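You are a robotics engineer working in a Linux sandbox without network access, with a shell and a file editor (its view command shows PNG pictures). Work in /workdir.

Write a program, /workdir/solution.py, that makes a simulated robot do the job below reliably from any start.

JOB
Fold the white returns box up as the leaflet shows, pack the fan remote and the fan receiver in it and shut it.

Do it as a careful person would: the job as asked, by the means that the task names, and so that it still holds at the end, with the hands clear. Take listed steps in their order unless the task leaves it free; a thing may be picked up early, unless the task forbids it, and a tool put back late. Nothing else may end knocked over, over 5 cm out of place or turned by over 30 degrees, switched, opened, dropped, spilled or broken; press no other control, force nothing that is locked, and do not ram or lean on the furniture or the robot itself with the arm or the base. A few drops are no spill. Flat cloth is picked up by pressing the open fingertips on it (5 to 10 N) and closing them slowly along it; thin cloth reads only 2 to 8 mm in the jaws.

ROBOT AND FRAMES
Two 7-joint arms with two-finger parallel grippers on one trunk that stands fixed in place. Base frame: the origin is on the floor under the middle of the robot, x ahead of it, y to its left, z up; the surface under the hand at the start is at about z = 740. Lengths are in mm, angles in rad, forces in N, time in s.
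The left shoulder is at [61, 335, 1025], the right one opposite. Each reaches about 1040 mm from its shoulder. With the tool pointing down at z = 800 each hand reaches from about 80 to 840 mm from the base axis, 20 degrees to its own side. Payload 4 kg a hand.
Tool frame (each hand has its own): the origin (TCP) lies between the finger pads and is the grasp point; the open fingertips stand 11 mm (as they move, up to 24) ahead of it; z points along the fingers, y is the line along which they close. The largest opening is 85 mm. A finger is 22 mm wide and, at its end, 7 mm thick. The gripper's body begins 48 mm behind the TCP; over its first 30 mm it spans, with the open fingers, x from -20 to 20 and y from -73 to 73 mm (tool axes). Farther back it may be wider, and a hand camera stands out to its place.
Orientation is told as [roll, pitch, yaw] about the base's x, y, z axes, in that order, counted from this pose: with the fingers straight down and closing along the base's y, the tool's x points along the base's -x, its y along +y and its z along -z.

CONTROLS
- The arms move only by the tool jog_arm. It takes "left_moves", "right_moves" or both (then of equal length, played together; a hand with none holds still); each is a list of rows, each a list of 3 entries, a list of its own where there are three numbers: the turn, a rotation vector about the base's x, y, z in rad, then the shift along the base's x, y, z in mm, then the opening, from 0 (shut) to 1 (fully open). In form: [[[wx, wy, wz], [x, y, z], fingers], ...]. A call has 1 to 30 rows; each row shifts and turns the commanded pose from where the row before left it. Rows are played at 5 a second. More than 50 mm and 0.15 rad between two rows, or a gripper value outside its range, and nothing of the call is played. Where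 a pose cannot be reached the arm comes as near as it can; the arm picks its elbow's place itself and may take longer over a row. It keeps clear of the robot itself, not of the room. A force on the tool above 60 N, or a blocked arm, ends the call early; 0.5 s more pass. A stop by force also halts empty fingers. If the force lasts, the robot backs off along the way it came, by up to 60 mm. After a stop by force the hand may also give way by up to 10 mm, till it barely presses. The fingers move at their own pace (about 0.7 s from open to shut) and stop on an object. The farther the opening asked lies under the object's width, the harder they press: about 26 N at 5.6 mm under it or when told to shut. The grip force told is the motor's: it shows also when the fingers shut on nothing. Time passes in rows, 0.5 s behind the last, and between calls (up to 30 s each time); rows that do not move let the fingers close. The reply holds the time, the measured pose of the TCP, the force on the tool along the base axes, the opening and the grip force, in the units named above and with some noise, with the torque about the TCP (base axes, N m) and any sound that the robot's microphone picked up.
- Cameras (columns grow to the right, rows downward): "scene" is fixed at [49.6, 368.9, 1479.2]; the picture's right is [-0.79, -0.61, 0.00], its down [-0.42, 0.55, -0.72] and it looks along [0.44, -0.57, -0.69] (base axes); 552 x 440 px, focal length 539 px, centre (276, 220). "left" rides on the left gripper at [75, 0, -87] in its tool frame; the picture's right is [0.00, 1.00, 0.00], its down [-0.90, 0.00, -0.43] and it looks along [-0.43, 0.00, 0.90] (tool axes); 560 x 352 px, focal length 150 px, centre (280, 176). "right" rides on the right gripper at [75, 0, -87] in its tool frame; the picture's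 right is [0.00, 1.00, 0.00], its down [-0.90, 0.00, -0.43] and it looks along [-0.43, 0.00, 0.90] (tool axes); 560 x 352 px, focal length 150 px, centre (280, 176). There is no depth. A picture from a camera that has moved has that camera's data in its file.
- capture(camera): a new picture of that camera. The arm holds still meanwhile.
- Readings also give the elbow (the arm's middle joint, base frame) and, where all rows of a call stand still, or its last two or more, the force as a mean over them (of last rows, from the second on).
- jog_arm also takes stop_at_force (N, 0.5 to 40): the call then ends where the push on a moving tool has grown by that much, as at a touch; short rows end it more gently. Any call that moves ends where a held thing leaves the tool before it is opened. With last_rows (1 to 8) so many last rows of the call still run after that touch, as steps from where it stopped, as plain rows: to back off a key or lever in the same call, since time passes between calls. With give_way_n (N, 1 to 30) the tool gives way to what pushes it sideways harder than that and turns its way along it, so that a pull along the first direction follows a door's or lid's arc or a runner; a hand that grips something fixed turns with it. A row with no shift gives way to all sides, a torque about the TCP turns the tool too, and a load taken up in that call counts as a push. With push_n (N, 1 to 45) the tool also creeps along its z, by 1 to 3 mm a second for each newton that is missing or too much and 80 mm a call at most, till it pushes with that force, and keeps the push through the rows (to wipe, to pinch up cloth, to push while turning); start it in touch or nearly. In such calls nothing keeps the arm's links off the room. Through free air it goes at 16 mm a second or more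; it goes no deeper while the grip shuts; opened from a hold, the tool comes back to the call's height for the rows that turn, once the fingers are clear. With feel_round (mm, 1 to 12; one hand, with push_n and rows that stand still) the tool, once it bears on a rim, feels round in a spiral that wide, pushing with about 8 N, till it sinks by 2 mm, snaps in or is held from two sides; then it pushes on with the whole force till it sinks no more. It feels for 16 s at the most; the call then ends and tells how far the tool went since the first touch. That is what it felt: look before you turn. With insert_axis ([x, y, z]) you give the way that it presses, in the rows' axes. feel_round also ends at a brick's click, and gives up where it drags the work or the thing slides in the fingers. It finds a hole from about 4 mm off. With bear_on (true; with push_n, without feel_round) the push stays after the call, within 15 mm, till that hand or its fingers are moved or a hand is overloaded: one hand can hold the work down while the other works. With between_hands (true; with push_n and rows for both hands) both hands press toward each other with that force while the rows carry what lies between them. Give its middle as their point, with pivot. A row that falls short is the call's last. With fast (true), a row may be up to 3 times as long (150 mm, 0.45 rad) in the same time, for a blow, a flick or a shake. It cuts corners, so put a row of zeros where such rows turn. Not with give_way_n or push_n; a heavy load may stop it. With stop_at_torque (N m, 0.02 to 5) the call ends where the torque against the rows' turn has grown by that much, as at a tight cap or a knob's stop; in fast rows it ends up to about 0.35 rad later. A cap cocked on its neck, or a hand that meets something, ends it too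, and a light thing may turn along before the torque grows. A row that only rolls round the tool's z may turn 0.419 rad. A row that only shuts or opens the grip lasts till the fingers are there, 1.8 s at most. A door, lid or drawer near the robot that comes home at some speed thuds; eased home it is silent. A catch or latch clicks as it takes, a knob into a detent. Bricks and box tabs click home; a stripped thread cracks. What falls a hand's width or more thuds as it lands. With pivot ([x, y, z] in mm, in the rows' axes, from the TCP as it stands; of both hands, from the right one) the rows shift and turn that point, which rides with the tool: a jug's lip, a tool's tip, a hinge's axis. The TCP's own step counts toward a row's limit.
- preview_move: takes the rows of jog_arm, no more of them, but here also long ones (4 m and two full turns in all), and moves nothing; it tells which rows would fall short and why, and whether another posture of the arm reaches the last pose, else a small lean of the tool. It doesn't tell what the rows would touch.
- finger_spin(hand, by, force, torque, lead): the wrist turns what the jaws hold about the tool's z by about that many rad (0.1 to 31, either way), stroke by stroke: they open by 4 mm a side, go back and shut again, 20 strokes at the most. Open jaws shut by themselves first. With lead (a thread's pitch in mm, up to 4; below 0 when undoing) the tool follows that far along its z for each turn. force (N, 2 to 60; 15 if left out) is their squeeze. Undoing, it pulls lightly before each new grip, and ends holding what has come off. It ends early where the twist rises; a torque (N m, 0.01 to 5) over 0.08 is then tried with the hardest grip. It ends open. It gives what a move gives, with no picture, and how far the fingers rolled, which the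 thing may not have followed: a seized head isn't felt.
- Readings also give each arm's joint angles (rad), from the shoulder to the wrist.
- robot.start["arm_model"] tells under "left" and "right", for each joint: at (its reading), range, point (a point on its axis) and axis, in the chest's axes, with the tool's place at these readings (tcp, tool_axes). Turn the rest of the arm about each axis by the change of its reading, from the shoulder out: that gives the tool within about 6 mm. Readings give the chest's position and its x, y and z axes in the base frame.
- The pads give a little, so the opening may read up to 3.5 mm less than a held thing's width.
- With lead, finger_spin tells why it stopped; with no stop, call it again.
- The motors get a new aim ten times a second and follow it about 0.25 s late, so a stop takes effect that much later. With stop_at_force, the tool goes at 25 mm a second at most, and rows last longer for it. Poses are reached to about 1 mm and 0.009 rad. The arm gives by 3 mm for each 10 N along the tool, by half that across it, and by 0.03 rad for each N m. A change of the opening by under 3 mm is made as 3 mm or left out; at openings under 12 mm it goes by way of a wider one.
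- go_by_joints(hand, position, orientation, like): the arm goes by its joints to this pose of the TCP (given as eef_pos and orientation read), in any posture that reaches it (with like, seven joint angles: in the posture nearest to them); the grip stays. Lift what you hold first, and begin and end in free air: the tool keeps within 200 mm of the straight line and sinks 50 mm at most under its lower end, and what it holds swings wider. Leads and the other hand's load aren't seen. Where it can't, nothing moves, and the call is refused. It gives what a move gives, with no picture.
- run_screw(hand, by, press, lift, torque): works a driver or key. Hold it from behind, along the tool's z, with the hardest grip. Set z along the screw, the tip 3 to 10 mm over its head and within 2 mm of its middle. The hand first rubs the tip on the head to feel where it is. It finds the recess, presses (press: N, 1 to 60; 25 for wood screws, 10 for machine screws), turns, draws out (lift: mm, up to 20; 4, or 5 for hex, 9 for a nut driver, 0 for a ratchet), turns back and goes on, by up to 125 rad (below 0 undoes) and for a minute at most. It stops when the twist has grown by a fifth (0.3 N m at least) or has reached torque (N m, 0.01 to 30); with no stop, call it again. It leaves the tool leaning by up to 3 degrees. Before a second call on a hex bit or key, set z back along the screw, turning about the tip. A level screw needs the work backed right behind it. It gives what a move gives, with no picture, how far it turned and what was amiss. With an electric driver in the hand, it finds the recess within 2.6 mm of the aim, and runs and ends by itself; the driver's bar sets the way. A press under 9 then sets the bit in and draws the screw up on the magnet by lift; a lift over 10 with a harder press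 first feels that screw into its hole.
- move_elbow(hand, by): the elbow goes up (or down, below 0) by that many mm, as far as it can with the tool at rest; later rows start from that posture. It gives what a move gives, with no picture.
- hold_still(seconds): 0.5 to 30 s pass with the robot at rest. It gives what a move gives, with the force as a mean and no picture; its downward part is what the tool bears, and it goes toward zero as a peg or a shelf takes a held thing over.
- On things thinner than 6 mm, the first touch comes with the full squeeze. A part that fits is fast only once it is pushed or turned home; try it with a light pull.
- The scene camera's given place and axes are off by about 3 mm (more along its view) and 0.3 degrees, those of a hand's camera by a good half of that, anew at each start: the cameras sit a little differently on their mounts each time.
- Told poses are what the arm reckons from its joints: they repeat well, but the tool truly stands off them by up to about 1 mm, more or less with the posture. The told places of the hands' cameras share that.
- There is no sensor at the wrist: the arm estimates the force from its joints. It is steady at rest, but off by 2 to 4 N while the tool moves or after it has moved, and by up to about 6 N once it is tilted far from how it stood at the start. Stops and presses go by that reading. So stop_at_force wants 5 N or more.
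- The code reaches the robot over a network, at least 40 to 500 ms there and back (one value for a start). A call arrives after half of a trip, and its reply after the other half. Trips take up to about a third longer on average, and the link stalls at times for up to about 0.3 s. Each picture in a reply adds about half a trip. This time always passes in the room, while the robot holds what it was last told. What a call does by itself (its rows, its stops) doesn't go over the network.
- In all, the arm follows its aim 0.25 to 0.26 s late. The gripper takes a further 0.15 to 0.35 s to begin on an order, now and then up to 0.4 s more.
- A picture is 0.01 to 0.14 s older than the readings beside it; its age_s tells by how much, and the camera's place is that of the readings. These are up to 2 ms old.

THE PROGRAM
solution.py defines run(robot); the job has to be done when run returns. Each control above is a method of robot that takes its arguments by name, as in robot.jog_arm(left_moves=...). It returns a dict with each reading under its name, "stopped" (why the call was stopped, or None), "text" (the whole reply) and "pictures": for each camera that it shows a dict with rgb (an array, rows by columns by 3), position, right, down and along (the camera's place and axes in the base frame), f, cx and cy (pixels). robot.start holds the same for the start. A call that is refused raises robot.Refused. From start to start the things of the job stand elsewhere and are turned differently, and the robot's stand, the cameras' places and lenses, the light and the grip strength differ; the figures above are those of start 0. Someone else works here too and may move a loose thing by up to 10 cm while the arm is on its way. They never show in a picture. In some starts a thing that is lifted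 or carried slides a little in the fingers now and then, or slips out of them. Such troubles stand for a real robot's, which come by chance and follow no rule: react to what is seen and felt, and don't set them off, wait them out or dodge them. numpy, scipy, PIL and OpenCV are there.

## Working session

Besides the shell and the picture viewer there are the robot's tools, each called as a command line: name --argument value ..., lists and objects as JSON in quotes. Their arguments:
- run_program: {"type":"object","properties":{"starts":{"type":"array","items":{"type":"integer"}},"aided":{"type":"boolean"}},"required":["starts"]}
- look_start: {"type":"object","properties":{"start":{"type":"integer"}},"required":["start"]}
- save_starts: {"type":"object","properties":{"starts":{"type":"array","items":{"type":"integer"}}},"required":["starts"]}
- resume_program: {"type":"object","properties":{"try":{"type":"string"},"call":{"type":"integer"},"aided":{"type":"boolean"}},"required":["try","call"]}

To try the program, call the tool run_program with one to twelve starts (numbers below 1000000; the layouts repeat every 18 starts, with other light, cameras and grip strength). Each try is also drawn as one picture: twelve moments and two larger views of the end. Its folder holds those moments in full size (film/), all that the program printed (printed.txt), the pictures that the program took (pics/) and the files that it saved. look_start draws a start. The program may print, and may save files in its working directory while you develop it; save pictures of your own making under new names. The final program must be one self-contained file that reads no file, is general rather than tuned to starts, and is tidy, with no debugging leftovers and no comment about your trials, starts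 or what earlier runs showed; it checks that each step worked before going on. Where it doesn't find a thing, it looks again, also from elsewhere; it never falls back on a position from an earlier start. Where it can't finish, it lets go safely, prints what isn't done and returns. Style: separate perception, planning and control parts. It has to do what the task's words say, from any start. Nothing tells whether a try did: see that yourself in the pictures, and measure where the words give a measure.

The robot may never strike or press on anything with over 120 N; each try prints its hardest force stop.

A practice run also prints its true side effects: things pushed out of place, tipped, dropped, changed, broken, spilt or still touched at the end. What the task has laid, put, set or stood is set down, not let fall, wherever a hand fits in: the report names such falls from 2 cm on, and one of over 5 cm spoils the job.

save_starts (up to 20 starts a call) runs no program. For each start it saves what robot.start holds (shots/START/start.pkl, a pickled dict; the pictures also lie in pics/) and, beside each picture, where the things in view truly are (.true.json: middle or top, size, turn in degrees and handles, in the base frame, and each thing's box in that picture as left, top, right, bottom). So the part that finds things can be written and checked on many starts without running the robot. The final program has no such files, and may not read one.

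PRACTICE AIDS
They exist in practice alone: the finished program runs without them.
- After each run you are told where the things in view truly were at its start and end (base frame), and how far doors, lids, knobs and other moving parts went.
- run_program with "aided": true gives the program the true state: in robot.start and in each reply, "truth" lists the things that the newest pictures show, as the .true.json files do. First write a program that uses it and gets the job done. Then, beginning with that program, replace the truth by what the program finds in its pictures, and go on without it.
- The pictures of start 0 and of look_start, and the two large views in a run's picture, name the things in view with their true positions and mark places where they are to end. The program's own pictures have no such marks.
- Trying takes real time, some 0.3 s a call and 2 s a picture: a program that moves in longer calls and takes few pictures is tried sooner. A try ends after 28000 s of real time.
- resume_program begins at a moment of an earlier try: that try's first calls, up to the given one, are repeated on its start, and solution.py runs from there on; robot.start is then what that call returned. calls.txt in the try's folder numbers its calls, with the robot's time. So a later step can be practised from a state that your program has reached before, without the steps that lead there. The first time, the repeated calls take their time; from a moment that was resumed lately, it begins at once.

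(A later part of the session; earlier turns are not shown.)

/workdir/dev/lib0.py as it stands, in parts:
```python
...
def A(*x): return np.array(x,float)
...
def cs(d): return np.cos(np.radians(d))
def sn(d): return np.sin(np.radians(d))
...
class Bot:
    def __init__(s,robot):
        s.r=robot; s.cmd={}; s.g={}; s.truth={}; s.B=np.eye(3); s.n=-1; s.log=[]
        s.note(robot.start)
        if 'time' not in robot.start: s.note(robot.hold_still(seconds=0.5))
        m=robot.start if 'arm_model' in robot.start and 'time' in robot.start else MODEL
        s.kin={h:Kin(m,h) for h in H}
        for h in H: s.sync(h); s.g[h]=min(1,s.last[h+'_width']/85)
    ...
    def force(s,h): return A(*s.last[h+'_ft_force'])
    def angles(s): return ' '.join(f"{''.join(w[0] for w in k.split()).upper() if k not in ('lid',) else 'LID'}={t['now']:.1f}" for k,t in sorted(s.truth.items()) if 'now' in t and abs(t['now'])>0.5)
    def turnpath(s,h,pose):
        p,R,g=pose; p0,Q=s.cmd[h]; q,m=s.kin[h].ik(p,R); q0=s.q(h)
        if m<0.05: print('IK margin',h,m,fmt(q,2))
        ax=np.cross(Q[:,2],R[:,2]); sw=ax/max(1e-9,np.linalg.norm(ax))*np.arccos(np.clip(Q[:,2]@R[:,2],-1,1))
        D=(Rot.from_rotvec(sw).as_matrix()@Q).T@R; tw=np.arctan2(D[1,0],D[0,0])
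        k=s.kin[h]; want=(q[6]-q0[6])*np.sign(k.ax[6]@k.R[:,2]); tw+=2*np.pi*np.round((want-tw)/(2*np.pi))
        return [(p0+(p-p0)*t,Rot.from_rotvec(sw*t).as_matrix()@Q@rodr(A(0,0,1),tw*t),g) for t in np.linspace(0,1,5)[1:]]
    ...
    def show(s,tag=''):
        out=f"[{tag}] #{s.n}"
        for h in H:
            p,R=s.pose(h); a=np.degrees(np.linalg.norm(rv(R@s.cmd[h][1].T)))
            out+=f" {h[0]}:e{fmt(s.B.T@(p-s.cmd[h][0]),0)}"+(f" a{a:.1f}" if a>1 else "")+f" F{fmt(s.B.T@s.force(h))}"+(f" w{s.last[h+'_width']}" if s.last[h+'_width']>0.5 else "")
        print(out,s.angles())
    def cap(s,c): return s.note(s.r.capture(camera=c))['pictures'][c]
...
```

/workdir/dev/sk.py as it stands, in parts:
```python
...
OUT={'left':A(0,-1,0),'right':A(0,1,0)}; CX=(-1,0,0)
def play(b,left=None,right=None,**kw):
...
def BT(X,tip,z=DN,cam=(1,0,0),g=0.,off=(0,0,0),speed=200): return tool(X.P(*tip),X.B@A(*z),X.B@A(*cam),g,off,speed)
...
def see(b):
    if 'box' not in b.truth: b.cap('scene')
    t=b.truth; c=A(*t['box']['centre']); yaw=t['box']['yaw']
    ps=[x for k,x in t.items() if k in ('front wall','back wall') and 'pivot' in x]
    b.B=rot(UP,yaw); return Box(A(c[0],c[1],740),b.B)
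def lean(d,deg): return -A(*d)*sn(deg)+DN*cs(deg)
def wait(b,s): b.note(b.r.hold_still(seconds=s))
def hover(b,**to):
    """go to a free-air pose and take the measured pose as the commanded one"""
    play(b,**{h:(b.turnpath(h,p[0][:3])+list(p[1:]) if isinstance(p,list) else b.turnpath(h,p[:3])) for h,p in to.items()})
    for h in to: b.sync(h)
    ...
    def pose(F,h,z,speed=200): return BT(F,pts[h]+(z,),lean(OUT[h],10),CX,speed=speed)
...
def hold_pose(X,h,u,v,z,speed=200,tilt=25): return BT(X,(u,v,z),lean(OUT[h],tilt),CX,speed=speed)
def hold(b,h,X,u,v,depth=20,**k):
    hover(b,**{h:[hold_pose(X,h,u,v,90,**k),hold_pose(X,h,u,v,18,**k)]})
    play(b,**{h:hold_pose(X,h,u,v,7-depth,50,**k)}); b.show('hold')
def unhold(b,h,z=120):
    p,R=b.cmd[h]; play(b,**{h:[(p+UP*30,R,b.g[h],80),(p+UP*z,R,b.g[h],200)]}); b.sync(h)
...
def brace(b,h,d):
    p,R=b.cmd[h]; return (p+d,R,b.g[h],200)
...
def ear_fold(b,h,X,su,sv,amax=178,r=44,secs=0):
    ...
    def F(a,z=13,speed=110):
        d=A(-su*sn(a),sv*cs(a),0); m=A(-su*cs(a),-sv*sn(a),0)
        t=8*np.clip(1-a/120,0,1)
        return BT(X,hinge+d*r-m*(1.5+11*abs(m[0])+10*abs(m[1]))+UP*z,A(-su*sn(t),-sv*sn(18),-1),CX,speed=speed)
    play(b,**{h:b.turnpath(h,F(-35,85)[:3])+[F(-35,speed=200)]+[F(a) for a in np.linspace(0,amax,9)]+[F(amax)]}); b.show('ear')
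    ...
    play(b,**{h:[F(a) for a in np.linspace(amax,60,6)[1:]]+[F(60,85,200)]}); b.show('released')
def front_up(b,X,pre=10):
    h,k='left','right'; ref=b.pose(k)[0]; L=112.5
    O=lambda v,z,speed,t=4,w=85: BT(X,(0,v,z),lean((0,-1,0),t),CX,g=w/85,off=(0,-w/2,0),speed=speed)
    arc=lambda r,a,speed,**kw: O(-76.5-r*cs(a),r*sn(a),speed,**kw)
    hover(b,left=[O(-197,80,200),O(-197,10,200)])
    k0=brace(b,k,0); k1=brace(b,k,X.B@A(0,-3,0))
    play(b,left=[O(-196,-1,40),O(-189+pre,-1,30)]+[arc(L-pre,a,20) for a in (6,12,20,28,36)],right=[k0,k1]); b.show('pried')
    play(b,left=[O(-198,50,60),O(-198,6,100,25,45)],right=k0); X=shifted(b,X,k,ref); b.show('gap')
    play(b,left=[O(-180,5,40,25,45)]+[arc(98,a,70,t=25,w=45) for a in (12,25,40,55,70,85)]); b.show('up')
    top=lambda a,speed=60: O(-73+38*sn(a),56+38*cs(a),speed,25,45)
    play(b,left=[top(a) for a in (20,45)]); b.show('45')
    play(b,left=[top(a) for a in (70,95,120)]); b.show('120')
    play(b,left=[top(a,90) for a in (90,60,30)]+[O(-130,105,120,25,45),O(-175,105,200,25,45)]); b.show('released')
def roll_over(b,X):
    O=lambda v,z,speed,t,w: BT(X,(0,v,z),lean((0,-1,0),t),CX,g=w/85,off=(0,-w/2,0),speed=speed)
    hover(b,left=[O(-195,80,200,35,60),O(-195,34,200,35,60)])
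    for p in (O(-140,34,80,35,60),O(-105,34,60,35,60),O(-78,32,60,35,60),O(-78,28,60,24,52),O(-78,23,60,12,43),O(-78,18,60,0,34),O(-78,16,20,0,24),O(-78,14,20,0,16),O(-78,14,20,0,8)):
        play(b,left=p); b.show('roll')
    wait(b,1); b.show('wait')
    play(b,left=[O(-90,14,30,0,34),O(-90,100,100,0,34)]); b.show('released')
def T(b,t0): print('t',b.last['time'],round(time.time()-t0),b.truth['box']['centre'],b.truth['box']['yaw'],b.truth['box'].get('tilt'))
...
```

resume_program --try "runs/020_start16" --call 11 --aided true

```text
start 16: the program ran to its end; ended at 158 s after 44 calls; force stops 0; side effects: returns box is still touched; picture: runs/021_start16/film.png
truly, at the start (base frame, mm): white returns box middle [421.0, -76.0, 741.0], turned 164.0 degrees; fan remote middle [515.0, 131.0, 748.0], turned -104.0 degrees; white returns box inside top [421.0, -77.0, 743.0], turned 164.0 degrees; fan receiver middle [423.0, 253.0, 749.0], turned 15.0 degrees; white returns box left side middle [530.0, -108.0, 741.0], turned to -0.0 degrees (shut 90.0, open 0.0); white returns box back wall middle [392.0, -175.0, 741.0], turned to -0.0 degrees (shut 90.0, open 0.0); white returns box front wall middle [450.0, 23.0, 741.0], turned to -0.0 degrees (shut 90.0, open 0.0); white returns box left back ear middle [501.0, -206.0, 741.0], turned to 0.0 degrees (shut 90.0, open 0.0); white returns box left front ear middle [559.0, -9.0, 741.0], turned to -0.0 degrees (shut 90.0, open 0.0); white returns box wall top middle [459.0, 52.0, 741.0], turned to -0.0 degrees (shut 90.0, open 0.0); white returns box right side middle [313.0, -44.0, 741.0], turned to -0.0 degrees (shut 90.0, open 0.0); white returns box inner wall middle [467.0, 80.0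, 741.0], turned to -0.0 degrees (shut 90.0, open 0.0); white returns box right back ear middle [284.0, -142.0, 741.0], turned to 0.0 degrees (shut 90.0, open 0.0); white returns box right front ear middle [342.0, 54.0, 741.0], turned to -0.0 degrees (shut 90.0, open 0.0); white returns box lid middle [365.0, -269.0, 741.0], turned to -0.0 degrees (shut 90.0, open 0.0); white returns box left lid wing middle [462.0, -301.0, 741.0], turned to 0.0 degrees (shut 90.0, open 0.0)
truly, at the end (base frame, mm): white returns box middle [445.0, -25.0, 741.0], turned 178.0 degrees; fan remote middle [571.0, 290.0, 748.0], turned -90.0 degrees; white returns box inside top [445.0, -27.0, 743.0], turned 178.0 degrees; fan receiver middle [420.0, 290.0, 749.0], turned 90.0 degrees; white returns box back wall middle [442.0, -128.0, 742.0], turned to 0.0 degrees (shut 90.0, open 0.0); white returns box right back ear middle [373.0, -97.0, 777.0], turned to 89.0 degrees (shut 90.0, open 0.0); white returns box left back ear middle [513.0, -101.0, 777.0], turned to 88.8 degrees (shut 90.0, open 0.0); white returns box left front ear middle [517.0, 47.0, 777.0], turned to 88.8 degrees (shut 90.0, open 0.0); white returns box right side middle [348.0, -22.0, 766.0], turned to 67.3 degrees (shut 90.0, open 0.0); white returns box left side middle [542.0, -28.0, 766.0], turned to 67.0 degrees (shut 90.0, open 0.0); white returns box right front ear middle [377.0, 50.0, 777.0], turned to 89.1 degrees (shut 90.0, open 0.0); white returns box front wall middle [448.0, 78.0, 741.0], turned to -0.0 degrees (shut 90.0, open 0.0); white returns box wall top middle [449.0, 108.0, 742.0], turned to 3.6 degrees (shut 90.0, open 0.0); white returns box lid middle [439.0, -226.0, 742.0], turned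 to -0.0 degrees (shut 90.0, open 0.0); white returns box inner wall middle [450.0, 137.0, 743.0], turned to -1.5 degrees (shut 90.0, open 0.0); white returns box right lid wing middle [337.0, -227.0, 742.0], turned to 0.1 degrees (shut 90.0, open 0.0)
truly, parts that move: white returns box left side turns from 90 (shut) to 0 (open) degrees: -0 at the start, -0 to 139.7 on the way, 67 at the end; white returns box back wall turns from 90 (shut) to 0 (open) degrees: -0 at the start, -0 to -0 on the way, 0 at the end; white returns box front wall turns from 90 (shut) to 0 (open) degrees: -0 at the start, -0 to -0 on the way, -0 at the end; white returns box left back ear turns from 90 (shut) to 0 (open) degrees: 0 at the start, -10.4 to 172 on the way, 88.8 at the end; white returns box left front ear turns from 90 (shut) to 0 (open) degrees: -0 at the start, -10.4 to 172 on the way, 88.8 at the end; white returns box wall top turns from 90 (shut) to 0 (open) degrees: -0 at the start, -0 to 3.6 on the way, 3.6 at the end; white returns box right side turns from 90 (shut) to 0 (open) degrees: -0 at the start, -0 to 139.8 on the way, 67.3 at the end; white returns box inner wall turns from 90 (shut) to 0 (open) degrees: -0 at the start, -1.6 to -0 on the way, -1.5 at the end
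1) F(-0.9 0.1 0.8) w85.2 r:e(-1 2 16) F(4.9 9.9 33.6) IW=-1.6 LBE=88.8 LFE=88.8 LS=66.9 RBE=89.0 RFE=89.1 RS=67.3 WT=3.5
[gap] #27 l:e(0 1 0) F(-0.7 0.5 1.1) w45.1 r:e(-1 -1 16) F(4.5 5.7 33.2) IW=-1.6 LBE=88.8 LFE=88.8 LS=66.9 RBE=89.0 RFE=89.1 RS=67.3 WT=3.5
[up] #28 l:e(-0 1 -1) F(0.6 -0.6 3.1) w45.1 r:e(-1 -1 16) F(4.3 4.8 32.1) IW=-1.5 LBE=88.8 LFE=88.8 LS=66.9 RBE=89.0 RFE=89.1 RS=67.3 WT=3.6
[45] #29 l:e(-0 -1 1) F(1.6 -0.2 2.7) w45.1 r:e(-1 -1 16) F(4.0 4.6 32.2) IW=-1.5 LBE=88.8 LFE=88.8 LS=66.9 RBE=89.0 RFE=89.1 RS=67.3 WT=3.6
[120] #30 l:e(0 -0 0) F(-0.1 -0.7 2.7) w45.1 r:e(-1 -1 16) F(4.0 4.3 32.3) IW=-1.5 LBE=88.8 LFE=88.8 LS=66.9 RBE=89.0 RFE=89.1 RS=67.3 WT=3.6
[released] #31 l:e(-0 -0 1) F(1.0 -0.6 3.2) w45.1 r:e(-1 -1 16) F(3.9 4.3 32.4) IW=-1.5 LBE=88.8 LFE=88.8 LS=66.9 RBE=89.0 RFE=89.1 RS=67.3 WT=3.6
t 140.0 558 [445.0, -25.0, 741.0] 178.0 0
[roll] #33 l:e(-0 -1 -0) F(0.1 -0.7 3.3) w60.4 r:e(-2 -1 16) F(3.7 3.6 31.7) IW=-1.5 LBE=88.8 LFE=88.8 LS=66.9 RBE=89.0 RFE=89.1 RS=67.3 WT=3.6
[roll] #34 l:e(-0 0 -0) F(0.0 -1.1 2.3) w60.4 r:e(-2 -1 16) F(3.5 3.6 31.6) IW=-1.5 LBE=88.8 LFE=88.8 LS=66.9 RBE=89.0 RFE=89.1 RS=67.3 WT=3.6
[roll] #35 l:e(-1 -0 -0) F(1.1 -1.2 3.4) w60.4 r:e(-2 -1 16) F(3.5 3.6 31.5) IW=-1.5 LBE=88.8 LFE=88.8 LS=66.9 RBE=89.0 RFE=89.1 RS=67.3 WT=3.6
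[roll] #36 l:e(-0 -0 0) F(0.0 -1.2 2.5) w52.4 r:e(-2 -1 16) F(3.5 3.4 31.8) IW=-1.5 LBE=88.8 LFE=88.8 LS=66.9 RBE=89.0 RFE=89.1 RS=67.3 WT=3.6
[roll] #37 l:e(-1 -0 -0) F(-0.1 -0.3 0.6) w43.2 r:e(-2 -1 16) F(3.4 3.5 31.8) IW=-1.5 LBE=88.8 LFE=88.8 LS=66.9 RBE=89.0 RFE=89.1 RS=67.3 WT=3.6
[roll] #38 l:e(-1 -0 -0) F(-1.1 1.7 -0.2) w34.4 r:e(-2 -1 16) F(3.3 3.1 31.6) IW=-1.5 LBE=88.8 LFE=88.8 LS=66.9 RBE=89.0 RFE=89.1 RS=67.3 WT=3.6
[roll] #39 l:e(-1 0 0) F(-1.2 1.3 0.0) w24.4 r:e(-2 -1 16) F(3.3 3.4 31.7) IW=-1.5 LBE=88.8 LFE=88.8 LS=66.9 RBE=89.0 RFE=89.1 RS=67.3 WT=3.6
[roll] #40 l:e(-0 -1 -1) F(-1.1 0.9 -0.2) w16.3 r:e(-2 -1 16) F(3.3 3.4 31.7) IW=-1.5 LBE=88.8 LFE=88.8 LS=67.0 RBE=89.0 RFE=89.1 RS=67.3 WT=3.6
[roll] #41 l:e(-1 -0 0) F(-0.2 1.7 -0.2) w8.8 r:e(-2 -1 16) F(3.2 3.3 31.6) IW=-1.5 LBE=88.8 LFE=88.8 LS=67.0 RBE=89.0 RFE=89.1 RS=67.3 WT=3.6
[wait] #42 l:e(-1 -0 0) F(-0.1 1.7 -0.2) w8.8 r:e(-2 -2 16) F(3.1 3.3 31.6) IW=-1.5 LBE=88.8 LFE=88.8 LS=67.0 RBE=89.0 RFE=89.1 RS=67.3 WT=3.6
[released] #43 l:e(-1 0 0) F(-0.9 -0.6 1.0) w33.6 r:e(-2 -2 16) F(3.1 3.3 31.7) IW=-1.5 LBE=88.8 LFE=88.8 LS=67.0 RBE=89.0 RFE=89.1 RS=67.3 WT=3.6
t 157.4 635 [445.0, -25.0, 741.0] 178.0 0
```

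```bash
cd /workdir && grep -n "" runs/021_start16/calls.txt | sed -n '33,38p'; grep -n "released\|^t " runs/021_start16/printed.txt | cut -c1-40 | tail -12; python3 - <<'EOF'
s=open('dev/sk.py').read()
i=s.index('def front_up'); j=s.index('def roll_over')
new='''def front_up(b,X,pre=12):
    h,k='left','right'; ref=b.pose(k)[0]; w=50
    O=lambda v,z,speed,t=5: BT(X,(0,v,z),lean((0,-1,0),t),CX,g=w/85,off=(0,-w/2,0),speed=speed)
    arc=lambda r,a,speed,**kw: O(-76.5-r*cs(a),r*sn(a),speed,**kw)
    hover(b,left=[O(-197,80,200),O(-197,10,200)])
    k0=brace(b,k,0); k1=brace(b,k,X.B@A(0,-4,0)); r=56-pre
    play(b,left=[O(-196,-1,40),O(-189+pre,-1,30)],right=[k0,k1]); b.show('pre')
    play(b,left=[O(-133-r*cs(a),r*sn(a),16) for a in (10,22)]); b.show('pried')
    play(b,left=[O(-133-r*cs(a),r*sn(a),20) for a in (35,48,60)]); b.show('pried')
    play(b,left=[arc(87,a,60,t=t) for a,t in ((38,12),(52,20),(68,25),(85,25))],right=k0); b.show('up')
    top=lambda a,speed=60: O(-73+35*sn(a),56+35*cs(a),speed,25)
    play(b,left=[top(a) for a in (20,45)]); b.show('45')
    play(b,left=[top(a) for a in (70,95,120)]); b.show('120')
    play(b,left=[top(a,90) for a in (90,60,30)]+[O(-130,105,120,25),O(-175,105,200,25)]); b.show('released')
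'''
open('dev/sk.py','w').write(s[:i]+new+s[j:])
s=open('dev/lib0.py').read()
s=s.replace("if 'now' in t and abs(t['now'])>0.5)","if 'now' in t and abs(t['now']-s.old.get(k,0))>0.5 and not s.old.update({k:t['now']}))").replace("s.log=[]","s.old={}")
open('dev/lib0.py','w').write(s)
EOF
cat > dev/e9.py <<'EOF'
def run(robot):
    b=Bot(robot); X=see(b); t0=time.time()
    front_up(b,X); T(b,t0); X=see(b); roll_over(b,X); T(b,t0); b.cap('left')
EOF
cat dev/lib0.py dev/sk.py dev/e9.py > solution.py
```

```text
33:33 113.4 s jog_arm
34:34 118.2 s jog_arm
35:35 120.3 s jog_arm
36:36 122.1 s jog_arm
37:37 127.3 s jog_arm
38:38 129.3 s jog_arm
9:[released] #12 l:e(-3 1 0) F(3.2 -3.6 
10:t 84.0 266 [445.0, -28.0, 741.0] 178.
12:[released] #14 l:e(-3 1 0) F(3.2 -3.6
14:[released] #16 l:e(-3 1 0) F(3.0 -3.1
15:t 99.8 357 [445.0, -28.0, 741.0] 178.
18:[released] #22 l:e(-0 0 -1) F(0.3 -1.
20:[released] #24 l:e(0 0 -1) F(-0.1 -1.
21:t 120.3 458 [444.0, -26.0, 741.0] 178
27:[released] #31 l:e(-0 -0 1) F(1.0 -0.
28:t 140.0 558 [445.0, -25.0, 741.0] 178
39:[released] #43 l:e(-1 0 0) F(-0.9 -0.
40:t 157.4 635 [445.0, -25.0, 741.0] 178
```

resume_program --try "runs/021_start16" --call 35 --aided true

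```text
start 16: the program ran to its end; ended at 154 s after 21 calls; force stops 0; side effects: returns box is still touched; returns box front is still touched; returns box roll is still touched; returns box inner is still touched; picture: runs/022_start16/film.png
truly, at the start (base frame, mm): white returns box middle [421.0, -76.0, 741.0], turned 164.0 degrees; fan remote middle [515.0, 131.0, 748.0], turned -104.0 degrees; white returns box inside top [421.0, -77.0, 743.0], turned 164.0 degrees; fan receiver middle [423.0, 253.0, 749.0], turned 15.0 degrees; white returns box left side middle [530.0, -108.0, 741.0], turned to -0.0 degrees (shut 90.0, open 0.0); white returns box back wall middle [392.0, -175.0, 741.0], turned to -0.0 degrees (shut 90.0, open 0.0); white returns box front wall middle [450.0, 23.0, 741.0], turned to -0.0 degrees (shut 90.0, open 0.0); white returns box left back ear middle [501.0, -206.0, 741.0], turned to 0.0 degrees (shut 90.0, open 0.0); white returns box left front ear middle [559.0, -9.0, 741.0], turned to -0.0 degrees (shut 90.0, open 0.0); white returns box wall top middle [459.0, 52.0, 741.0], turned to -0.0 degrees (shut 90.0, open 0.0); white returns box right side middle [313.0, -44.0, 741.0], turned to -0.0 degrees (shut 90.0, open 0.0); white returns box inner wall middle [467.0, 80.0, 741.0], turned to -0.0 degrees (shut 90.0, open 0.0); white returns box right back ear middle [284.0, -142.0, 741.0], turned to 0.0 degrees (shut 90.0, open 0.0); white returns box right front ear middle [342.0, 54.0, 741.0], turned to -0.0 degrees (shut 90.0, open 0.0); white returns box lid middle [365.0, -269.0, 741.0], turned to -0.0 degrees (shut 90.0, open 0.0); white returns box left lid wing middle [462.0, -301.0,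 741.0], turned to 0.0 degrees (shut 90.0, open 0.0)
truly, at the end (base frame, mm): white returns box middle [444.0, -25.0, 741.0], turned 178.0 degrees; fan remote middle [571.0, 290.0, 748.0], turned -90.0 degrees; white returns box inside top [444.0, -26.0, 743.0], turned 178.0 degrees; fan receiver middle [420.0, 290.0, 749.0], turned 90.0 degrees; white returns box wall top middle [447.0, 57.0, 798.0], turned to 7.8 degrees (shut 90.0, open 0.0); white returns box inner wall middle [446.0, 31.0, 805.0], turned to 78.9 degrees (shut 90.0, open 0.0); white returns box front wall middle [447.0, 54.0, 768.0], turned to 84.3 degrees (shut 90.0, open 0.0); white returns box back wall middle [441.0, -128.0, 742.0], turned to 0.0 degrees (shut 90.0, open 0.0); white returns box left front ear middle [513.0, 42.0, 775.0], turned to 98.9 degrees (shut 90.0, open 0.0); white returns box left back ear middle [508.0, -101.0, 775.0], turned to 88.7 degrees (shut 90.0, open 0.0); white returns box right back ear middle [376.0, -96.0, 775.0], turned to 89.0 degrees (shut 90.0, open 0.0); white returns box right front ear middle [380.0, 46.0, 775.0], turned to 98.9 degrees (shut 90.0, open 0.0); white returns box left side middle [538.0, -28.0, 767.0], turned to 73.6 degrees (shut 90.0, open 0.0); white returns box right side middle [350.0, -22.0, 767.0], turned to 73.6 degrees (shut 90.0, open 0.0); white returns box lid middle [438.0, -226.0, 742.0], turned to -0.0 degrees (shut 90.0, open 0.0); white returns box left lid wing middle [540.0, -232.0, 742.0], turned to 0.0 degrees (shut 90.0, open 0.0)
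truly, parts that move: white returns box left side turns from 90 (shut) to 0 (open) degrees: -0 at the start, -0 to 139.7 on the way, 73.6 at the end; white returns box back wall turns from 90 (shut) to 0 (open) degrees: -0 at the start, -0 to -0 on the way, 0 at the end; white returns box front wall turns from 90 (shut) to 0 (open) degrees: -0 at the start, -0 to 96.8 on the way, 84.3 at the end; white returns box left back ear turns from 90 (shut) to 0 (open) degrees: 0 at the start, -10.4 to 172 on the way, 88.7 at the end; white returns box left front ear turns from 90 (shut) to 0 (open) degrees: -0 at the start, -10.4 to 172 on the way, 98.9 at the end; white returns box wall top turns from 90 (shut) to 0 (open) degrees: -0 at the start, -0 to 13.7 on the way, 7.8 at the end; white returns box right side turns from 90 (shut) to 0 (open) degrees: -0 at the start, -0 to 139.8 on the way, 73.6 at the end; white returns box inner wall turns from 90 (shut) to 0 (open) degrees: -0 at the start, -0 to 78.9 on the way, 78.9 at the end
[pre] #2 l:e(-1 -8 0) a1.1 F(0.4 -12.2 4.4) w52.0 r:e(-0 4 0) F(6.2 11.4 34.7) LBE=88.8 LFE=88.8 LS=66.9 RBE=89.0 RFE=89.2 RS=67.3
[pried] #3 l:e(-1 -8 -0) a1.2 F(-2.4 -12.8 2.7) w52.4 r:e(-0 4 0) F(6.2 11.4 34.3) IW=9.1 WT=9.1
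[pried] #4 l:e(-1 -7 4) a1.5 F(2.3 -13.4 13.2) w52.4 r:e(-0 4 0) F(5.9 11.2 34.0) IW=45.2 WT=11.1
[up] #5 l:e(-1 -1 0) F(-0.1 -1.1 3.7) w49.9 r:e(-0 -0 0) F(4.4 5.3 32.5) FW=48.4 IW=64.7 WT=13.7
[45] #6 l:e(-0 -1 1) F(0.0 -1.0 6.0) w49.9 r:e(-0 -0 0) F(4.3 5.1 32.4) FW=71.9 IW=69.0 WT=13.1
[120] #7 l:e(-1 1 2) F(1.6 0.6 7.4) w54.4 r:e(-0 -0 0) F(4.2 5.1 32.4) FW=89.9 IW=72.7 LFE=117.6 LS=71.4 RFE=117.1 RS=71.6 WT=12.3
[released] #8 l:e(-1 -0 1) F(1.7 -0.0 2.7) w49.6 r:e(-1 -0 0) F(4.0 4.9 32.4) FW=45.9 IW=38.1 LFE=88.8 RFE=89.2 WT=2.7
t 138.4 93 [444.0, -26.0, 741.0] 178.0 0
[roll] #10 l:e(-1 -1 1) F(0.7 -1.5 4.6) w60.8 r:e(-1 -0 0) F(3.9 4.3 31.9) FW=72.8 IW=43.0 WT=4.1
[roll] #11 l:e(-1 -1 1) F(1.4 -3.1 5.0) w60.8 r:e(-1 -0 0) F(3.7 4.5 32.0) FW=95.5 IW=47.7 LFE=107.5 RFE=107.8 WT=6.8
[roll] #12 l:e(-1 -1 1) F(-0.7 -3.6 5.2) w63.1 r:e(-1 -0 0) F(3.7 4.4 32.1) FW=96.8 IW=59.7 LFE=115.2 RFE=115.7 WT=10.5
[roll] #13 l:e(-2 1 6) F(0.6 -2.9 14.6) w56.4 r:e(-1 -0 0) F(3.2 4.4 30.6) FW=95.4 IW=64.9 LFE=112.6 LS=72.0 RFE=112.9 WT=8.1
[roll] #14 l:e(-2 -1 6) F(0.0 -3.2 12.4) w49.6 r:e(-1 -0 0) F(3.4 4.5 31.0) IW=62.7 LFE=111.7 RFE=111.7
[roll] #15 l:e(-3 3 13) a1.5 F(1.9 -3.1 25.2) w49.2 r:e(-1 -0 0) F(3.2 4.1 30.5) FW=96.3 IW=64.3 LFE=114.6 LS=73.0 RFE=114.6 RS=73.0 WT=10.4
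[roll] #16 l:e(-3 7 13) a1.7 F(0.6 4.9 22.4) w49.6 r:e(-1 -0 0) F(3.1 4.2 30.9) IW=67.6 WT=9.1
[roll] #17 l:e(-3 11 13) a2.0 F(-0.3 9.2 20.6) w50.4 r:e(-1 -1 0) F(3.0 3.9 30.9) FW=95.5 IW=69.7 LS=73.9 RS=73.9
STOP stopped in row 2 (left hand): the held thing left the tool; the commanded pose is now the measured one
[roll] #18 l:e(0 0 0) F(0.8 -3.3 7.2) w47.5 r:e(-2 -1 1) F(2.8 0.6 3.9) FW=91.3 IW=72.2 LFE=108.6 RFE=108.6
[wait] #19 l:e(0 -0 0) F(0.9 -3.5 7.9) w47.2 r:e(-2 -1 1) F(2.4 -0.3 3.9) IW=72.8
STOP stopped in row 6 (left hand): the held thing left the tool; the commanded pose is now the measured one
[released] #20 l:e(0 0 0) F(-0.7 0.8 1.1) w43.6 r:e(-2 -1 2) F(0.7 -0.4 0.8) FW=84.3 IW=78.9 LFE=98.9 RFE=98.9 WT=7.8
t 154.2 177 [444.0, -25.0, 741.0] 178.0 0
```

```bash
cd /workdir && python3 - <<'EOF'
s=open('dev/sk.py').read()
s=s.replace("A(-su*sn(t),-sv*sn(18),-1)","A(-su*sn(t),-sv*0.65,-1)")
s=s.replace("def front_up",'''def nudge(b,h,X,su,v):
    F=lambda u,z,speed: BT(X,(su*u,v,z),lean(OUT[h],15),CX,off=(11*su,0,0),speed=speed)
    play(b,**{h:b.turnpath(h,F(122,85,200)[:3])+[F(122,36,200),F(84,36,70)]}); b.show('nudge')
    play(b,**{h:[F(110,36,100),F(110,85,200)]}); b.show('released')
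def front_up''')
open('dev/sk.py','w').write(s)
EOF
cat > dev/e9.py <<'EOF'
def run(robot):
    b=Bot(robot); X=see(b); t0=time.time()
    for su,s in ((-1,0),(1,0)): ear_fold(b,'right',X,su,1,secs=s)
    T(b,t0)
    unhold(b,'left',137); play(b,left=hold_pose(X,'left',0,-150,120)); X=see(b)
    hold(b,'right',X,0,45)
    for su,s in ((-1,0),(1,0)): ear_fold(b,'left',X,su,-1,secs=s); nudge(b,'left',X,su,-45)
    T(b,t0); X=see(b); front_up(b,X); T(b,t0); X=see(b); roll_over(b,X); T(b,t0); b.cap('left')
EOF
cat dev/lib0.py dev/sk.py dev/e9.py > solution.py
```

```text
(no output)
```

resume_program --try "runs/021_start16" --call 23 --aided true

```text
start 16: the program ran to its end; ended at 95 s after 3 calls; force stops 0; side effects: returns box is still touched; picture: runs/023_start16/film.png
truly, at the start (base frame, mm): white returns box middle [421.0, -76.0, 741.0], turned 164.0 degrees; fan remote middle [515.0, 131.0, 748.0], turned -104.0 degrees; white returns box inside top [421.0, -77.0, 743.0], turned 164.0 degrees; fan receiver middle [423.0, 253.0, 749.0], turned 15.0 degrees; white returns box left side middle [530.0, -108.0, 741.0], turned to -0.0 degrees (shut 90.0, open 0.0); white returns box back wall middle [392.0, -175.0, 741.0], turned to -0.0 degrees (shut 90.0, open 0.0); white returns box front wall middle [450.0, 23.0, 741.0], turned to -0.0 degrees (shut 90.0, open 0.0); white returns box left back ear middle [501.0, -206.0, 741.0], turned to 0.0 degrees (shut 90.0, open 0.0); white returns box left front ear middle [559.0, -9.0, 741.0], turned to -0.0 degrees (shut 90.0, open 0.0); white returns box wall top middle [459.0, 52.0, 741.0], turned to -0.0 degrees (shut 90.0, open 0.0); white returns box right side middle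 [313.0, -44.0, 741.0], turned to -0.0 degrees (shut 90.0, open 0.0); white returns box inner wall middle [467.0, 80.0, 741.0], turned to -0.0 degrees (shut 90.0, open 0.0); white returns box right back ear middle [284.0, -142.0, 741.0], turned to 0.0 degrees (shut 90.0, open 0.0); white returns box right front ear middle [342.0, 54.0, 741.0], turned to -0.0 degrees (shut 90.0, open 0.0); white returns box lid middle [365.0, -269.0, 741.0], turned to -0.0 degrees (shut 90.0, open 0.0); white returns box left lid wing middle [462.0, -301.0, 741.0], turned to 0.0 degrees (shut 90.0, open 0.0)
truly, at the end (base frame, mm): white returns box middle [445.0, -28.0, 741.0], turned 178.0 degrees; fan remote middle [571.0, 290.0, 748.0], turned -90.0 degrees; white returns box inside top [445.0, -30.0, 743.0], turned 178.0 degrees; fan receiver middle [420.0, 290.0, 749.0], turned 90.0 degrees; white returns box front wall middle [449.0, 75.0, 742.0], turned to 0.0 degrees (shut 90.0, open 0.0); white returns box wall top middle [450.0, 105.0, 742.0], turned to 0.1 degrees (shut 90.0, open 0.0); white returns box right back ear middle [352.0, -127.0, 768.0], turned to -0.3 degrees (shut 90.0, open 0.0); white returns box right front ear middle [359.0, 78.0, 768.0], turned to -0.3 degrees (shut 90.0, open 0.0); white returns box right side middle [355.0, -25.0, 768.0], turned to 82.4 degrees (shut 90.0, open 0.0); white returns box left front ear middle [546.0, 71.0, 766.0], turned to -0.5 degrees (shut 90.0, open 0.0); white returns box inner wall middle [451.0, 134.0, 742.0], turned to -0.0 degrees (shut 90.0, open 0.0); white returns box left side middle [542.0, -31.0, 766.0], turned to 66.7 degrees (shut 90.0, open 0.0); white returns box right lid wing middle [336.0, -229.0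, 742.0], turned to 0.1 degrees (shut 90.0, open 0.0); white returns box left back ear middle [513.0, -104.0, 777.0], turned to 89.0 degrees (shut 90.0, open 0.0); white returns box back wall middle [442.0, -131.0, 742.0], turned to 0.0 degrees (shut 90.0, open 0.0); white returns box lid middle [438.0, -229.0, 742.0], turned to -0.0 degrees (shut 90.0, open 0.0)
truly, parts that move: white returns box left side turns from 90 (shut) to 0 (open) degrees: -0 at the start, -0 to 139.7 on the way, 66.7 at the end; white returns box back wall turns from 90 (shut) to 0 (open) degrees: -0 at the start, -0 to -0 on the way, 0 at the end; white returns box front wall turns from 90 (shut) to 0 (open) degrees: -0 at the start, -0 to -0 on the way, 0 at the end; white returns box left back ear turns from 90 (shut) to 0 (open) degrees: 0 at the start, -10.4 to 172 on the way, 89 at the end; white returns box left front ear turns from 90 (shut) to 0 (open) degrees: -0 at the start, -10.4 to -0 on the way, -0.5 at the end; white returns box wall top turns from 90 (shut) to 0 (open) degrees: -0 at the start, -0 to 0.1 on the way, 0.1 at the end; white returns box right side turns from 90 (shut) to 0 (open) degrees: -0 at the start, -0 to 139.8 on the way, 82.4 at the end; white returns box inner wall turns from 90 (shut) to 0 (open) degrees: -0 at the start, -0 to -0 on the way, -0 at the end
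[ear] #1 l:e(-0 -0 0) F(2.9 -3.1 35.0) r:e(2 0 -0) F(3.0 2.0 1.5) LBE=172.0 LS=65.1 RS=82.4
[released] #2 l:e(-0 -0 0) F(2.4 -2.5 35.3) r:e(-0 0 -2) F(3.3 -0.2 -1.6) LBE=89.0 LS=66.7
IK margin right -0.05851181783314097 (0.13 0.39 0.00 2.59 -1.70 0.55 1.46)
  > right hand out of reach, approached as far as the arm can: row 8 (row 8: joint 4 at its end (1 is at the shoulder); short by 10.0 mm and 0.017 rad)
[OFF] #3 l:e(-0 -0 0) F(2.1 -2.5 35.1) r:e(46 72 71) a6.3 F(0.5 0.7 -0.8) 
(-0.47 0.55 -0.79 2.53 -1.90 0.16 1.62) _torque: [0.27, 0.04, -0.15]
right_width: 0.0
right_gripper_force: 23.9
right_joint angles: [-0.473, 0.545, -0.787, 2.534, -1.895, 0.157, 1.623]
right_elbow: [246.9, -434.0, 1387.0]
right hand out of reach, approached as far as the arm can: row 8 (row 8: joint 4 at its end (1 is at the shoulder); short by 10.0 mm and 0.017 rad)
right joints allow a turn about the tool's z of: [5.76, -1.571]
chest position: [-0.5, 0.0, 1024.7]
chest axes: [[1.0, 0.0, 0.0005], [0.0, 1.0, 0.0], [-0.0005, 0.0, 1.0]]
```

```bash
cd /workdir && sed -i 's/-sv\*0.65,-1)/-sv*0.27,-1)/' dev/sk.py && cat dev/lib0.py dev/sk.py dev/e9.py > solution.py
```

```text
(no output)
```

resume_program --try "runs/021_start16" --call 23 --aided true

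```text
start 16: the program ran to its end; ended at 160 s after 37 calls; force stops 1, the hardest at 60 N; side effects: returns box is still touched; picture: runs/024_start16/film.png
truly, at the start (base frame, mm): white returns box middle [421.0, -76.0, 741.0], turned 164.0 degrees; fan remote middle [515.0, 131.0, 748.0], turned -104.0 degrees; white returns box inside top [421.0, -77.0, 743.0], turned 164.0 degrees; fan receiver middle [423.0, 253.0, 749.0], turned 15.0 degrees; white returns box left side middle [530.0, -108.0, 741.0], turned to -0.0 degrees (shut 90.0, open 0.0); white returns box back wall middle [392.0, -175.0, 741.0], turned to -0.0 degrees (shut 90.0, open 0.0); white returns box front wall middle [450.0, 23.0, 741.0], turned to -0.0 degrees (shut 90.0, open 0.0); white returns box left back ear middle [501.0, -206.0, 741.0], turned to 0.0 degrees (shut 90.0, open 0.0); white returns box left front ear middle [559.0, -9.0, 741.0], turned to -0.0 degrees (shut 90.0, open 0.0); white returns box wall top middle [459.0, 52.0, 741.0], turned to -0.0 degrees (shut 90.0, open 0.0); white returns box right side middle [313.0, -44.0, 741.0], turned to -0.0 degrees (shut 90.0, open 0.0); white returns box inner wall middle [467.0, 80.0, 741.0], turned to -0.0 degrees (shut 90.0, open 0.0); white returns box right back ear middle [284.0, -142.0, 741.0], turned to 0.0 degrees (shut 90.0, open 0.0); white returns box right front ear middle [342.0, 54.0, 741.0], turned to -0.0 degrees (shut 90.0, open 0.0); white returns box lid middle [365.0, -269.0, 741.0], turned to -0.0 degrees (shut 90.0, open 0.0); white returns box left lid wing middle [462.0, -301.0, 741.0], turned to 0.0 degrees (shut 90.0, open 0.0)
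truly, at the end (base frame, mm): white returns box middle [447.0, -26.0, 741.0], turned 178.0 degrees; fan remote middle [571.0, 290.0, 748.0], turned -90.0 degrees; white returns box inside top [447.0, -28.0, 743.0], turned 178.0 degrees; fan receiver middle [420.0, 290.0, 749.0], turned 90.0 degrees; white returns box back wall middle [444.0, -129.0, 742.0], turned to 0.0 degrees (shut 90.0, open 0.0); white returns box inner wall middle [450.0, 63.0, 804.0], turned to 70.0 degrees (shut 90.0, open 0.0); white returns box right back ear middle [385.0, -98.0, 771.0], turned to 89.3 degrees (shut 90.0, open 0.0); white returns box left back ear middle [506.0, -102.0, 771.0], turned to 88.5 degrees (shut 90.0, open 0.0); white returns box wall top middle [450.0, 84.0, 786.0], turned to 26.4 degrees (shut 90.0, open 0.0); white returns box front wall middle [450.0, 67.0, 762.0], turned to 51.4 degrees (shut 90.0, open 0.0); white returns box left side middle [537.0, -29.0, 768.0], turned to 82.9 degrees (shut 90.0, open 0.0); white returns box right side middle [358.0, -24.0, 768.0], turned to 83.0 degrees (shut 90.0, open 0.0); white returns box left front ear middle [510.0, 46.0, 771.0], turned to 88.0 degrees (shut 90.0, open 0.0); white returns box right front ear middle [389.0, 50.0, 771.0], turned to 88.0 degrees (shut 90.0, open 0.0); white returns box lid middle [442.0, -227.0, 742.0], turned to -0.0 degrees (shut 90.0, open 0.0); white returns box left lid wing middle [544.0, -233.0, 742.0], turned to 0.0 degrees (shut 90.0, open 0.0)
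truly, parts that move: white returns box left side turns from 90 (shut) to 0 (open) degrees: -0 at the start, -0 to 91.9 on the way, 82.9 at the end; white returns box back wall turns from 90 (shut) to 0 (open) degrees: -0 at the start, -0 to -0 on the way, 0 at the end; white returns box front wall turns from 90 (shut) to 0 (open) degrees: -0 at the start, -0 to 90.5 on the way, 51.4 at the end; white returns box left back ear turns from 90 (shut) to 0 (open) degrees: 0 at the start, -0.5 to 170.5 on the way, 88.5 at the end; white returns box left front ear turns from 90 (shut) to 0 (open) degrees: -0 at the start, -0.5 to 172 on the way, 88 at the end; white returns box wall top turns from 90 (shut) to 0 (open) degrees: -0 at the start, -0 to 57.1 on the way, 26.4 at the end; white returns box right side turns from 90 (shut) to 0 (open) degrees: -0 at the start, -0 to 91.9 on the way, 83 at the end; white returns box inner wall turns from 90 (shut) to 0 (open) degrees: -0 at the start, -0 to 122.1 on the way, 70 at the end
F(1.0 -0.7 1.4) r:e(-1 0 16) F(5.9 4.6 30.7) LS=82.9
[ear] #13 l:e(-1 0 1) F(-2.9 -2.7 4.0) r:e(-1 -0 16) F(5.8 4.3 30.5) RFE=172.0 RS=63.6
[released] #14 l:e(-1 0 -0) F(0.7 0.3 1.1) r:e(-1 -0 16) F(5.6 4.3 30.0) RFE=89.0 RS=67.3
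[nudge] #15 l:e(2 -0 -0) F(5.0 0.8 4.6) r:e(-1 -0 16) F(5.5 4.0 30.3) RS=91.9
[released] #16 l:e(-1 -0 0) F(-1.1 -0.0 1.8) r:e(-1 -0 16) F(5.5 4.0 30.3) RS=83.0
t 126.4 198 [447.0, -26.0, 741.0] 178.0 0
[pre] #18 l:e(0 -8 0) a1.1 F(0.5 -12.5 5.7) w52.8 r:e(-1 4 16) F(6.4 10.2 31.9) 
[pried] #19 l:e(-0 -8 -1) a1.0 F(-1.0 -11.9 3.7) w52.8 r:e(-1 4 16) F(6.5 10.3 31.7) IW=8.6 WT=8.6
[pried] #20 l:e(-0 -7 3) a1.5 F(1.7 -11.6 12.9) w53.2 r:e(-1 4 16) F(6.3 10.3 31.5) IW=42.9 WT=11.7
[up] #21 l:e(0 -0 -0) F(-0.7 -2.9 4.7) w50.9 r:e(-1 -0 16) F(4.6 4.1 30.2) FW=47.9 IW=65.5 WT=13.8
[45] #22 l:e(0 -0 0) F(0.4 -2.3 3.8) w50.9 r:e(-1 -0 16) F(4.7 4.1 30.3) FW=70.9 IW=70.5 WT=13.1
[120] #23 l:e(-0 0 1) F(-1.2 0.3 6.3) w53.5 r:e(-2 -0 16) F(4.5 4.0 30.3) FW=85.7 IW=95.8 LFE=103.3 LS=85.9 RFE=101.0 RS=85.3
[released] #24 l:e(-0 -0 0) F(0.1 0.1 2.4) w50.4 r:e(-2 -0 16) F(4.4 4.1 30.6) FW=41.3 IW=48.5 LFE=89.0 LS=82.9 RFE=89.0 RS=83.0 WT=2.7
t 143.6 277 [447.0, -26.0, 741.0] 178.0 0
[roll] #26 l:e(-1 -1 0) F(-0.7 -2.7 4.9) w60.8 r:e(-2 -0 16) F(4.4 3.8 29.9) FW=60.7 IW=69.5 WT=5.9
[roll] #27 l:e(-0 -0 0) F(1.1 -2.9 3.4) w60.4 r:e(-2 -0 16) F(4.4 3.8 30.2) FW=87.1 IW=68.5
[roll] #28 l:e(0 -0 1) F(1.6 -1.9 4.4) w60.8 r:e(-2 -0 16) F(4.3 3.7 29.8) FW=90.4 IW=74.0 LFE=90.6 RFE=90.6 WT=8.3
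[roll] #29 l:e(-1 -0 0) F(0.0 -0.6 4.0) w52.0 r:e(-2 -0 16) F(4.2 3.6 30.0) FW=89.7 IW=94.9 LFE=89.8 RFE=89.7 WT=10.5
[roll] #30 l:e(-1 1 2) F(0.5 0.4 5.4) w43.2 r:e(-2 -0 16) F(4.1 3.5 30.0) FW=90.5 IW=112.1 LFE=90.8 RFE=90.9 WT=11.9
[roll] #31 l:e(-0 2 9) F(3.8 -0.3 17.6) w38.9 r:e(-2 -0 16) F(4.4 4.3 30.7) FW=89.6 IW=115.0 LFE=89.5 LS=83.7 RFE=89.5 RS=83.7 WT=18.7
[roll] #32 l:e(-1 3 9) F(2.6 2.5 15.8) w31.2 r:e(-2 -0 16) F(3.9 3.5 29.9) IW=116.8 LS=84.9 RS=84.9 WT=26.7
[roll] #33 l:e(-1 5 8) F(2.3 3.7 14.3) w26.4 r:e(-2 -0 16) F(3.9 3.4 29.7) IW=117.7 LS=85.7 RS=85.7 WT=33.8
[roll] #34 l:e(-1 5 4) F(0.9 5.7 6.9) w18.0 r:e(-2 -1 16) F(3.9 3.4 29.8) IW=122.1 LS=86.7 RS=86.7 WT=43.0
[wait] #35 l:e(-1 1 1) F(-1.1 2.8 3.3) w9.6 r:e(-2 -1 16) F(4.1 3.4 29.8) FW=90.5 LS=87.5 RS=87.5 WT=57.1
[released] #36 l:e(-1 -0 0) F(-0.8 0.5 1.7) w33.6 r:e(-2 -1 16) F(4.1 3.5 29.9) FW=51.4 IW=70.1 LFE=88.0 LS=82.9 RFE=88.0 RS=83.0 WT=26.4
t 159.9 351 [447.0, -26.0, 741.0] 178.0 0
```

```bash
cd /workdir && tail -5 runs/024_start16/calls.txt; head -12 runs/024_start16/printed.txt | cut -c1-250; cat > dev/e10.py <<'EOF'
def run(robot):
    b=Bot(robot); X=see(b); t0=time.time(); b.show('0')
    P=lambda z,w,speed=20: BT(X,(0,-73.2,z),DN,CX,g=w/85,speed=speed)
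    play(b,left=[P(26,14)]); b.show('up')
    play(b,left=[P(26,0),P(26,0),P(26,0)]); b.show('shut')
    for z in (20,14,8,2,-4):
        r=play(b,left=P(z,0)); b.show(f'down{z}')
    play(b,left=[P(14,30),P(14,30),P(14,30),P(90,30,100)]); b.show('released')
EOF
cat dev/lib0.py dev/sk.py dev/e10.py > solution.py
```

```text
56 155.6 s jog_arm
57 156.5 s jog_arm
58 158.1 s hold_still
59 159.9 s jog_arm
60 160.0 s capture
STOP stopped in row 25 (left hand): the force on the tool passed its limit at 60 N (the readings are from after the stop); the commanded pose is now the measured one
[ear] #1 l:e(-0 1 2) F(1.1 -0.5 12.2) w5.5 r:e(0 0 0) F(0.1 -0.5 0.7) LBE=170.5 LS=66.1 RS=82.4
[released] #2 l:e(-1 -0 1) F(0.9 -0.9 7.2) r:e(1 1 1) F(2.0 -0.9 -2.3) LBE=88.6 LS=66.9
[ear] #3 l:e(0 -0 2) F(1.3 -1.2 7.4) r:e(-1 0 2) F(-1.4 -0.0 3.3) RBE=172.0 RS=63.0
[released] #4 l:e(0 -0 2) F(1.0 -0.7 7.1) r:e(0 1 1) F(-0.1 -1.1 0.0) RBE=89.3 RS=66.9
t 98.9 68 [446.0, -27.0, 741.0] 178.0 0
[hold] #8 l:e(0 0 0) F(0.7 -0.9 1.7) r:e(0 1 16) F(6.9 5.8 31.0) 
[ear] #9 l:e(1 1 1) F(1.6 -1.7 4.1) r:e(-0 1 16) F(6.3 5.4 31.2) LFE=172.0 LS=60.1
[released] #10 l:e(-1 1 -1) F(-0.4 -1.0 1.1) r:e(-0 1 16) F(6.3 5.3 31.2) LFE=88.9 LS=66.6
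[nudge] #11 l:e(-3 0 -0) F(-4.6 0.5 0.0) r:e(-1 0 16) F(6.2 4.9 31.1) LS=91.9
[released] #12 l:e(-0 1 -0) F(1.0 -0.7 1.4) r:e(-1 0 16) F(5.9 4.6 30.7) LS=82.9
[ear] #13 l:e(-1 0 1) F(-2.9 -2.7 4.0) r:e(-1 -0 16) F(5.8 4.3 30.5) RFE=172.0 RS=63.6
```

resume_program --try "runs/024_start16" --call 58 --aided true

```text
start 16: the program ran to its end; ended at 169 s after 8 calls; force stops 1, the hardest at 60 N; side effects: returns box is still touched; picture: runs/025_start16/film.png
truly, at the start (base frame, mm): white returns box middle [421.0, -76.0, 741.0], turned 164.0 degrees; fan remote middle [515.0, 131.0, 748.0], turned -104.0 degrees; white returns box inside top [421.0, -77.0, 743.0], turned 164.0 degrees; fan receiver middle [423.0, 253.0, 749.0], turned 15.0 degrees; white returns box left side middle [530.0, -108.0, 741.0], turned to -0.0 degrees (shut 90.0, open 0.0); white returns box back wall middle [392.0, -175.0, 741.0], turned to -0.0 degrees (shut 90.0, open 0.0); white returns box front wall middle [450.0, 23.0, 741.0], turned to -0.0 degrees (shut 90.0, open 0.0); white returns box left back ear middle [501.0, -206.0, 741.0], turned to 0.0 degrees (shut 90.0, open 0.0); white returns box left front ear middle [559.0, -9.0, 741.0], turned to -0.0 degrees (shut 90.0, open 0.0); white returns box wall top middle [459.0, 52.0, 741.0], turned to -0.0 degrees (shut 90.0, open 0.0); white returns box right side middle [313.0, -44.0, 741.0], turned to -0.0 degrees (shut 90.0, open 0.0); white returns box inner wall middle [467.0, 80.0, 741.0], turned to -0.0 degrees (shut 90.0, open 0.0); white returns box right back ear middle [284.0, -142.0, 741.0], turned to 0.0 degrees (shut 90.0, open 0.0); white returns box right front ear middle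 [342.0, 54.0, 741.0], turned to -0.0 degrees (shut 90.0, open 0.0); white returns box lid middle [365.0, -269.0, 741.0], turned to -0.0 degrees (shut 90.0, open 0.0); white returns box left lid wing middle [462.0, -301.0, 741.0], turned to 0.0 degrees (shut 90.0, open 0.0)
truly, at the end (base frame, mm): white returns box middle [448.0, -26.0, 741.0], turned 178.0 degrees; fan remote middle [571.0, 290.0, 748.0], turned -90.0 degrees; white returns box inside top [448.0, -28.0, 743.0], turned 178.0 degrees; fan receiver middle [420.0, 290.0, 749.0], turned 90.0 degrees; white returns box inner wall middle [450.0, 60.0, 801.0], turned to 71.0 degrees (shut 90.0, open 0.0); white returns box back wall middle [445.0, -129.0, 742.0], turned to 0.0 degrees (shut 90.0, open 0.0); white returns box right back ear middle [385.0, -98.0, 771.0], turned to 89.3 degrees (shut 90.0, open 0.0); white returns box left back ear middle [506.0, -101.0, 771.0], turned to 88.5 degrees (shut 90.0, open 0.0); white returns box wall top middle [451.0, 84.0, 787.0], turned to 33.2 degrees (shut 90.0, open 0.0); white returns box front wall middle [450.0, 67.0, 763.0], turned to 52.0 degrees (shut 90.0, open 0.0); white returns box left front ear middle [510.0, 47.0, 771.0], turned to 88.2 degrees (shut 90.0, open 0.0); white returns box right front ear middle [389.0, 50.0, 771.0], turned to 88.2 degrees (shut 90.0, open 0.0); white returns box left side middle [537.0, -28.0, 768.0], turned to 82.9 degrees (shut 90.0, open 0.0); white returns box right side middle [358.0, -23.0, 768.0], turned to 83.0 degrees (shut 90.0, open 0.0); white returns box lid middle [442.0, -227.0, 742.0], turned to -0.0 degrees (shut 90.0, open 0.0); white returns box left lid wing middle [544.0, -233.0, 742.0],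 turned to 0.0 degrees (shut 90.0, open 0.0)
truly, parts that move: white returns box left side turns from 90 (shut) to 0 (open) degrees: -0 at the start, -0 to 91.9 on the way, 82.9 at the end; white returns box back wall turns from 90 (shut) to 0 (open) degrees: -0 at the start, -0 to -0 on the way, 0 at the end; white returns box front wall turns from 90 (shut) to 0 (open) degrees: -0 at the start, -0 to 90.5 on the way, 52 at the end; white returns box left back ear turns from 90 (shut) to 0 (open) degrees: 0 at the start, -0.5 to 170.5 on the way, 88.5 at the end; white returns box left front ear turns from 90 (shut) to 0 (open) degrees: -0 at the start, -0.5 to 172 on the way, 88.2 at the end; white returns box wall top turns from 90 (shut) to 0 (open) degrees: -0 at the start, -0 to 60.9 on the way, 33.2 at the end; white returns box right side turns from 90 (shut) to 0 (open) degrees: -0 at the start, -0 to 91.9 on the way, 83 at the end; white returns box inner wall turns from 90 (shut) to 0 (open) degrees: -0 at the start, -0 to 122.1 on the way, 71 at the end
[0] #0 l:e(0 0 0) F(-1.1 2.8 3.3) w9.6 r:e(0 0 0) F(4.1 3.4 29.8) FW=90.5 IW=121.8 LBE=88.5 LFE=90.0 LS=87.5 RBE=89.3 RFE=90.0 RS=87.5 WT=57.1
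[up] #1 l:e(1 0 -3) F(-0.4 5.4 -1.5) w14.4 r:e(-0 -0 0) F(4.1 3.3 29.9) IW=120.3 WT=52.6
[shut] #2 l:e(1 -0 -3) F(-0.8 3.9 0.8) w9.2 r:e(-0 -0 0) F(4.0 3.1 29.8) IW=121.7 WT=57.6
[down20] #3 l:e(1 -0 3) F(1.2 1.5 10.5) w9.2 r:e(-0 -0 0) F(3.7 3.0 29.4) IW=121.0 WT=58.3
[down14] #4 l:e(1 -0 9) F(4.3 -0.7 22.4) w9.2 r:e(-0 -0 0) F(3.4 2.9 29.4) WT=59.0
[down8] #5 l:e(1 -0 15) F(7.3 -3.1 34.4) w9.2 r:e(-0 -0 0) F(3.2 2.9 29.0) IW=119.8 WT=59.7
[down2] #6 l:e(-0 -0 18) F(8.5 -4.4 38.5) w9.2 r:e(-0 -0 0) F(3.1 2.7 28.8) IW=119.2 WT=60.4
[down-4] #7 l:e(-1 -0 18) F(6.2 -3.6 38.0) w9.2 r:e(-0 -0 0) F(3.1 2.8 28.9) IW=118.6
[released] #8 l:e(0 -2 -2) F(0.9 0.6 -0.6) w30.0 r:e(-0 -0 0) F(3.6 2.8 29.4) FW=52.0 IW=71.0 LFE=88.2 LS=82.9 RFE=88.2 RS=83.0 WT=33.2
```

```bash
cd /workdir && cat > dev/e10.py <<'EOF'
def run(robot):
    b=Bot(robot); X=see(b); t0=time.time(); b.show('0')
    P=lambda z,w,speed=20,t=42: BT(X,(-25,-73.2,z),lean((1,0,0),t),CX,g=w/85,speed=speed)
    play(b,left=[BT(X,(0,-73.2,20),DN,CX,g=13/85),P(28,13)]); b.show('tilt')
    for z in (20,14,8,2,-4,-10):
        r=play(b,left=P(z,13)); b.show(f'down{z}')
        if b.force('left')[2]>38: break
    b.cap('left')
    play(b,left=[P(z,0)]*3); b.show('shut')
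    wait(b,1); b.show('wait')
    play(b,left=[P(24,0),P(24,30),P(24,30),P(24,30),P(90,30,100)]); b.show('released')
EOF
cat dev/lib0.py dev/sk.py dev/e10.py > solution.py
```

```text
(no output)
```

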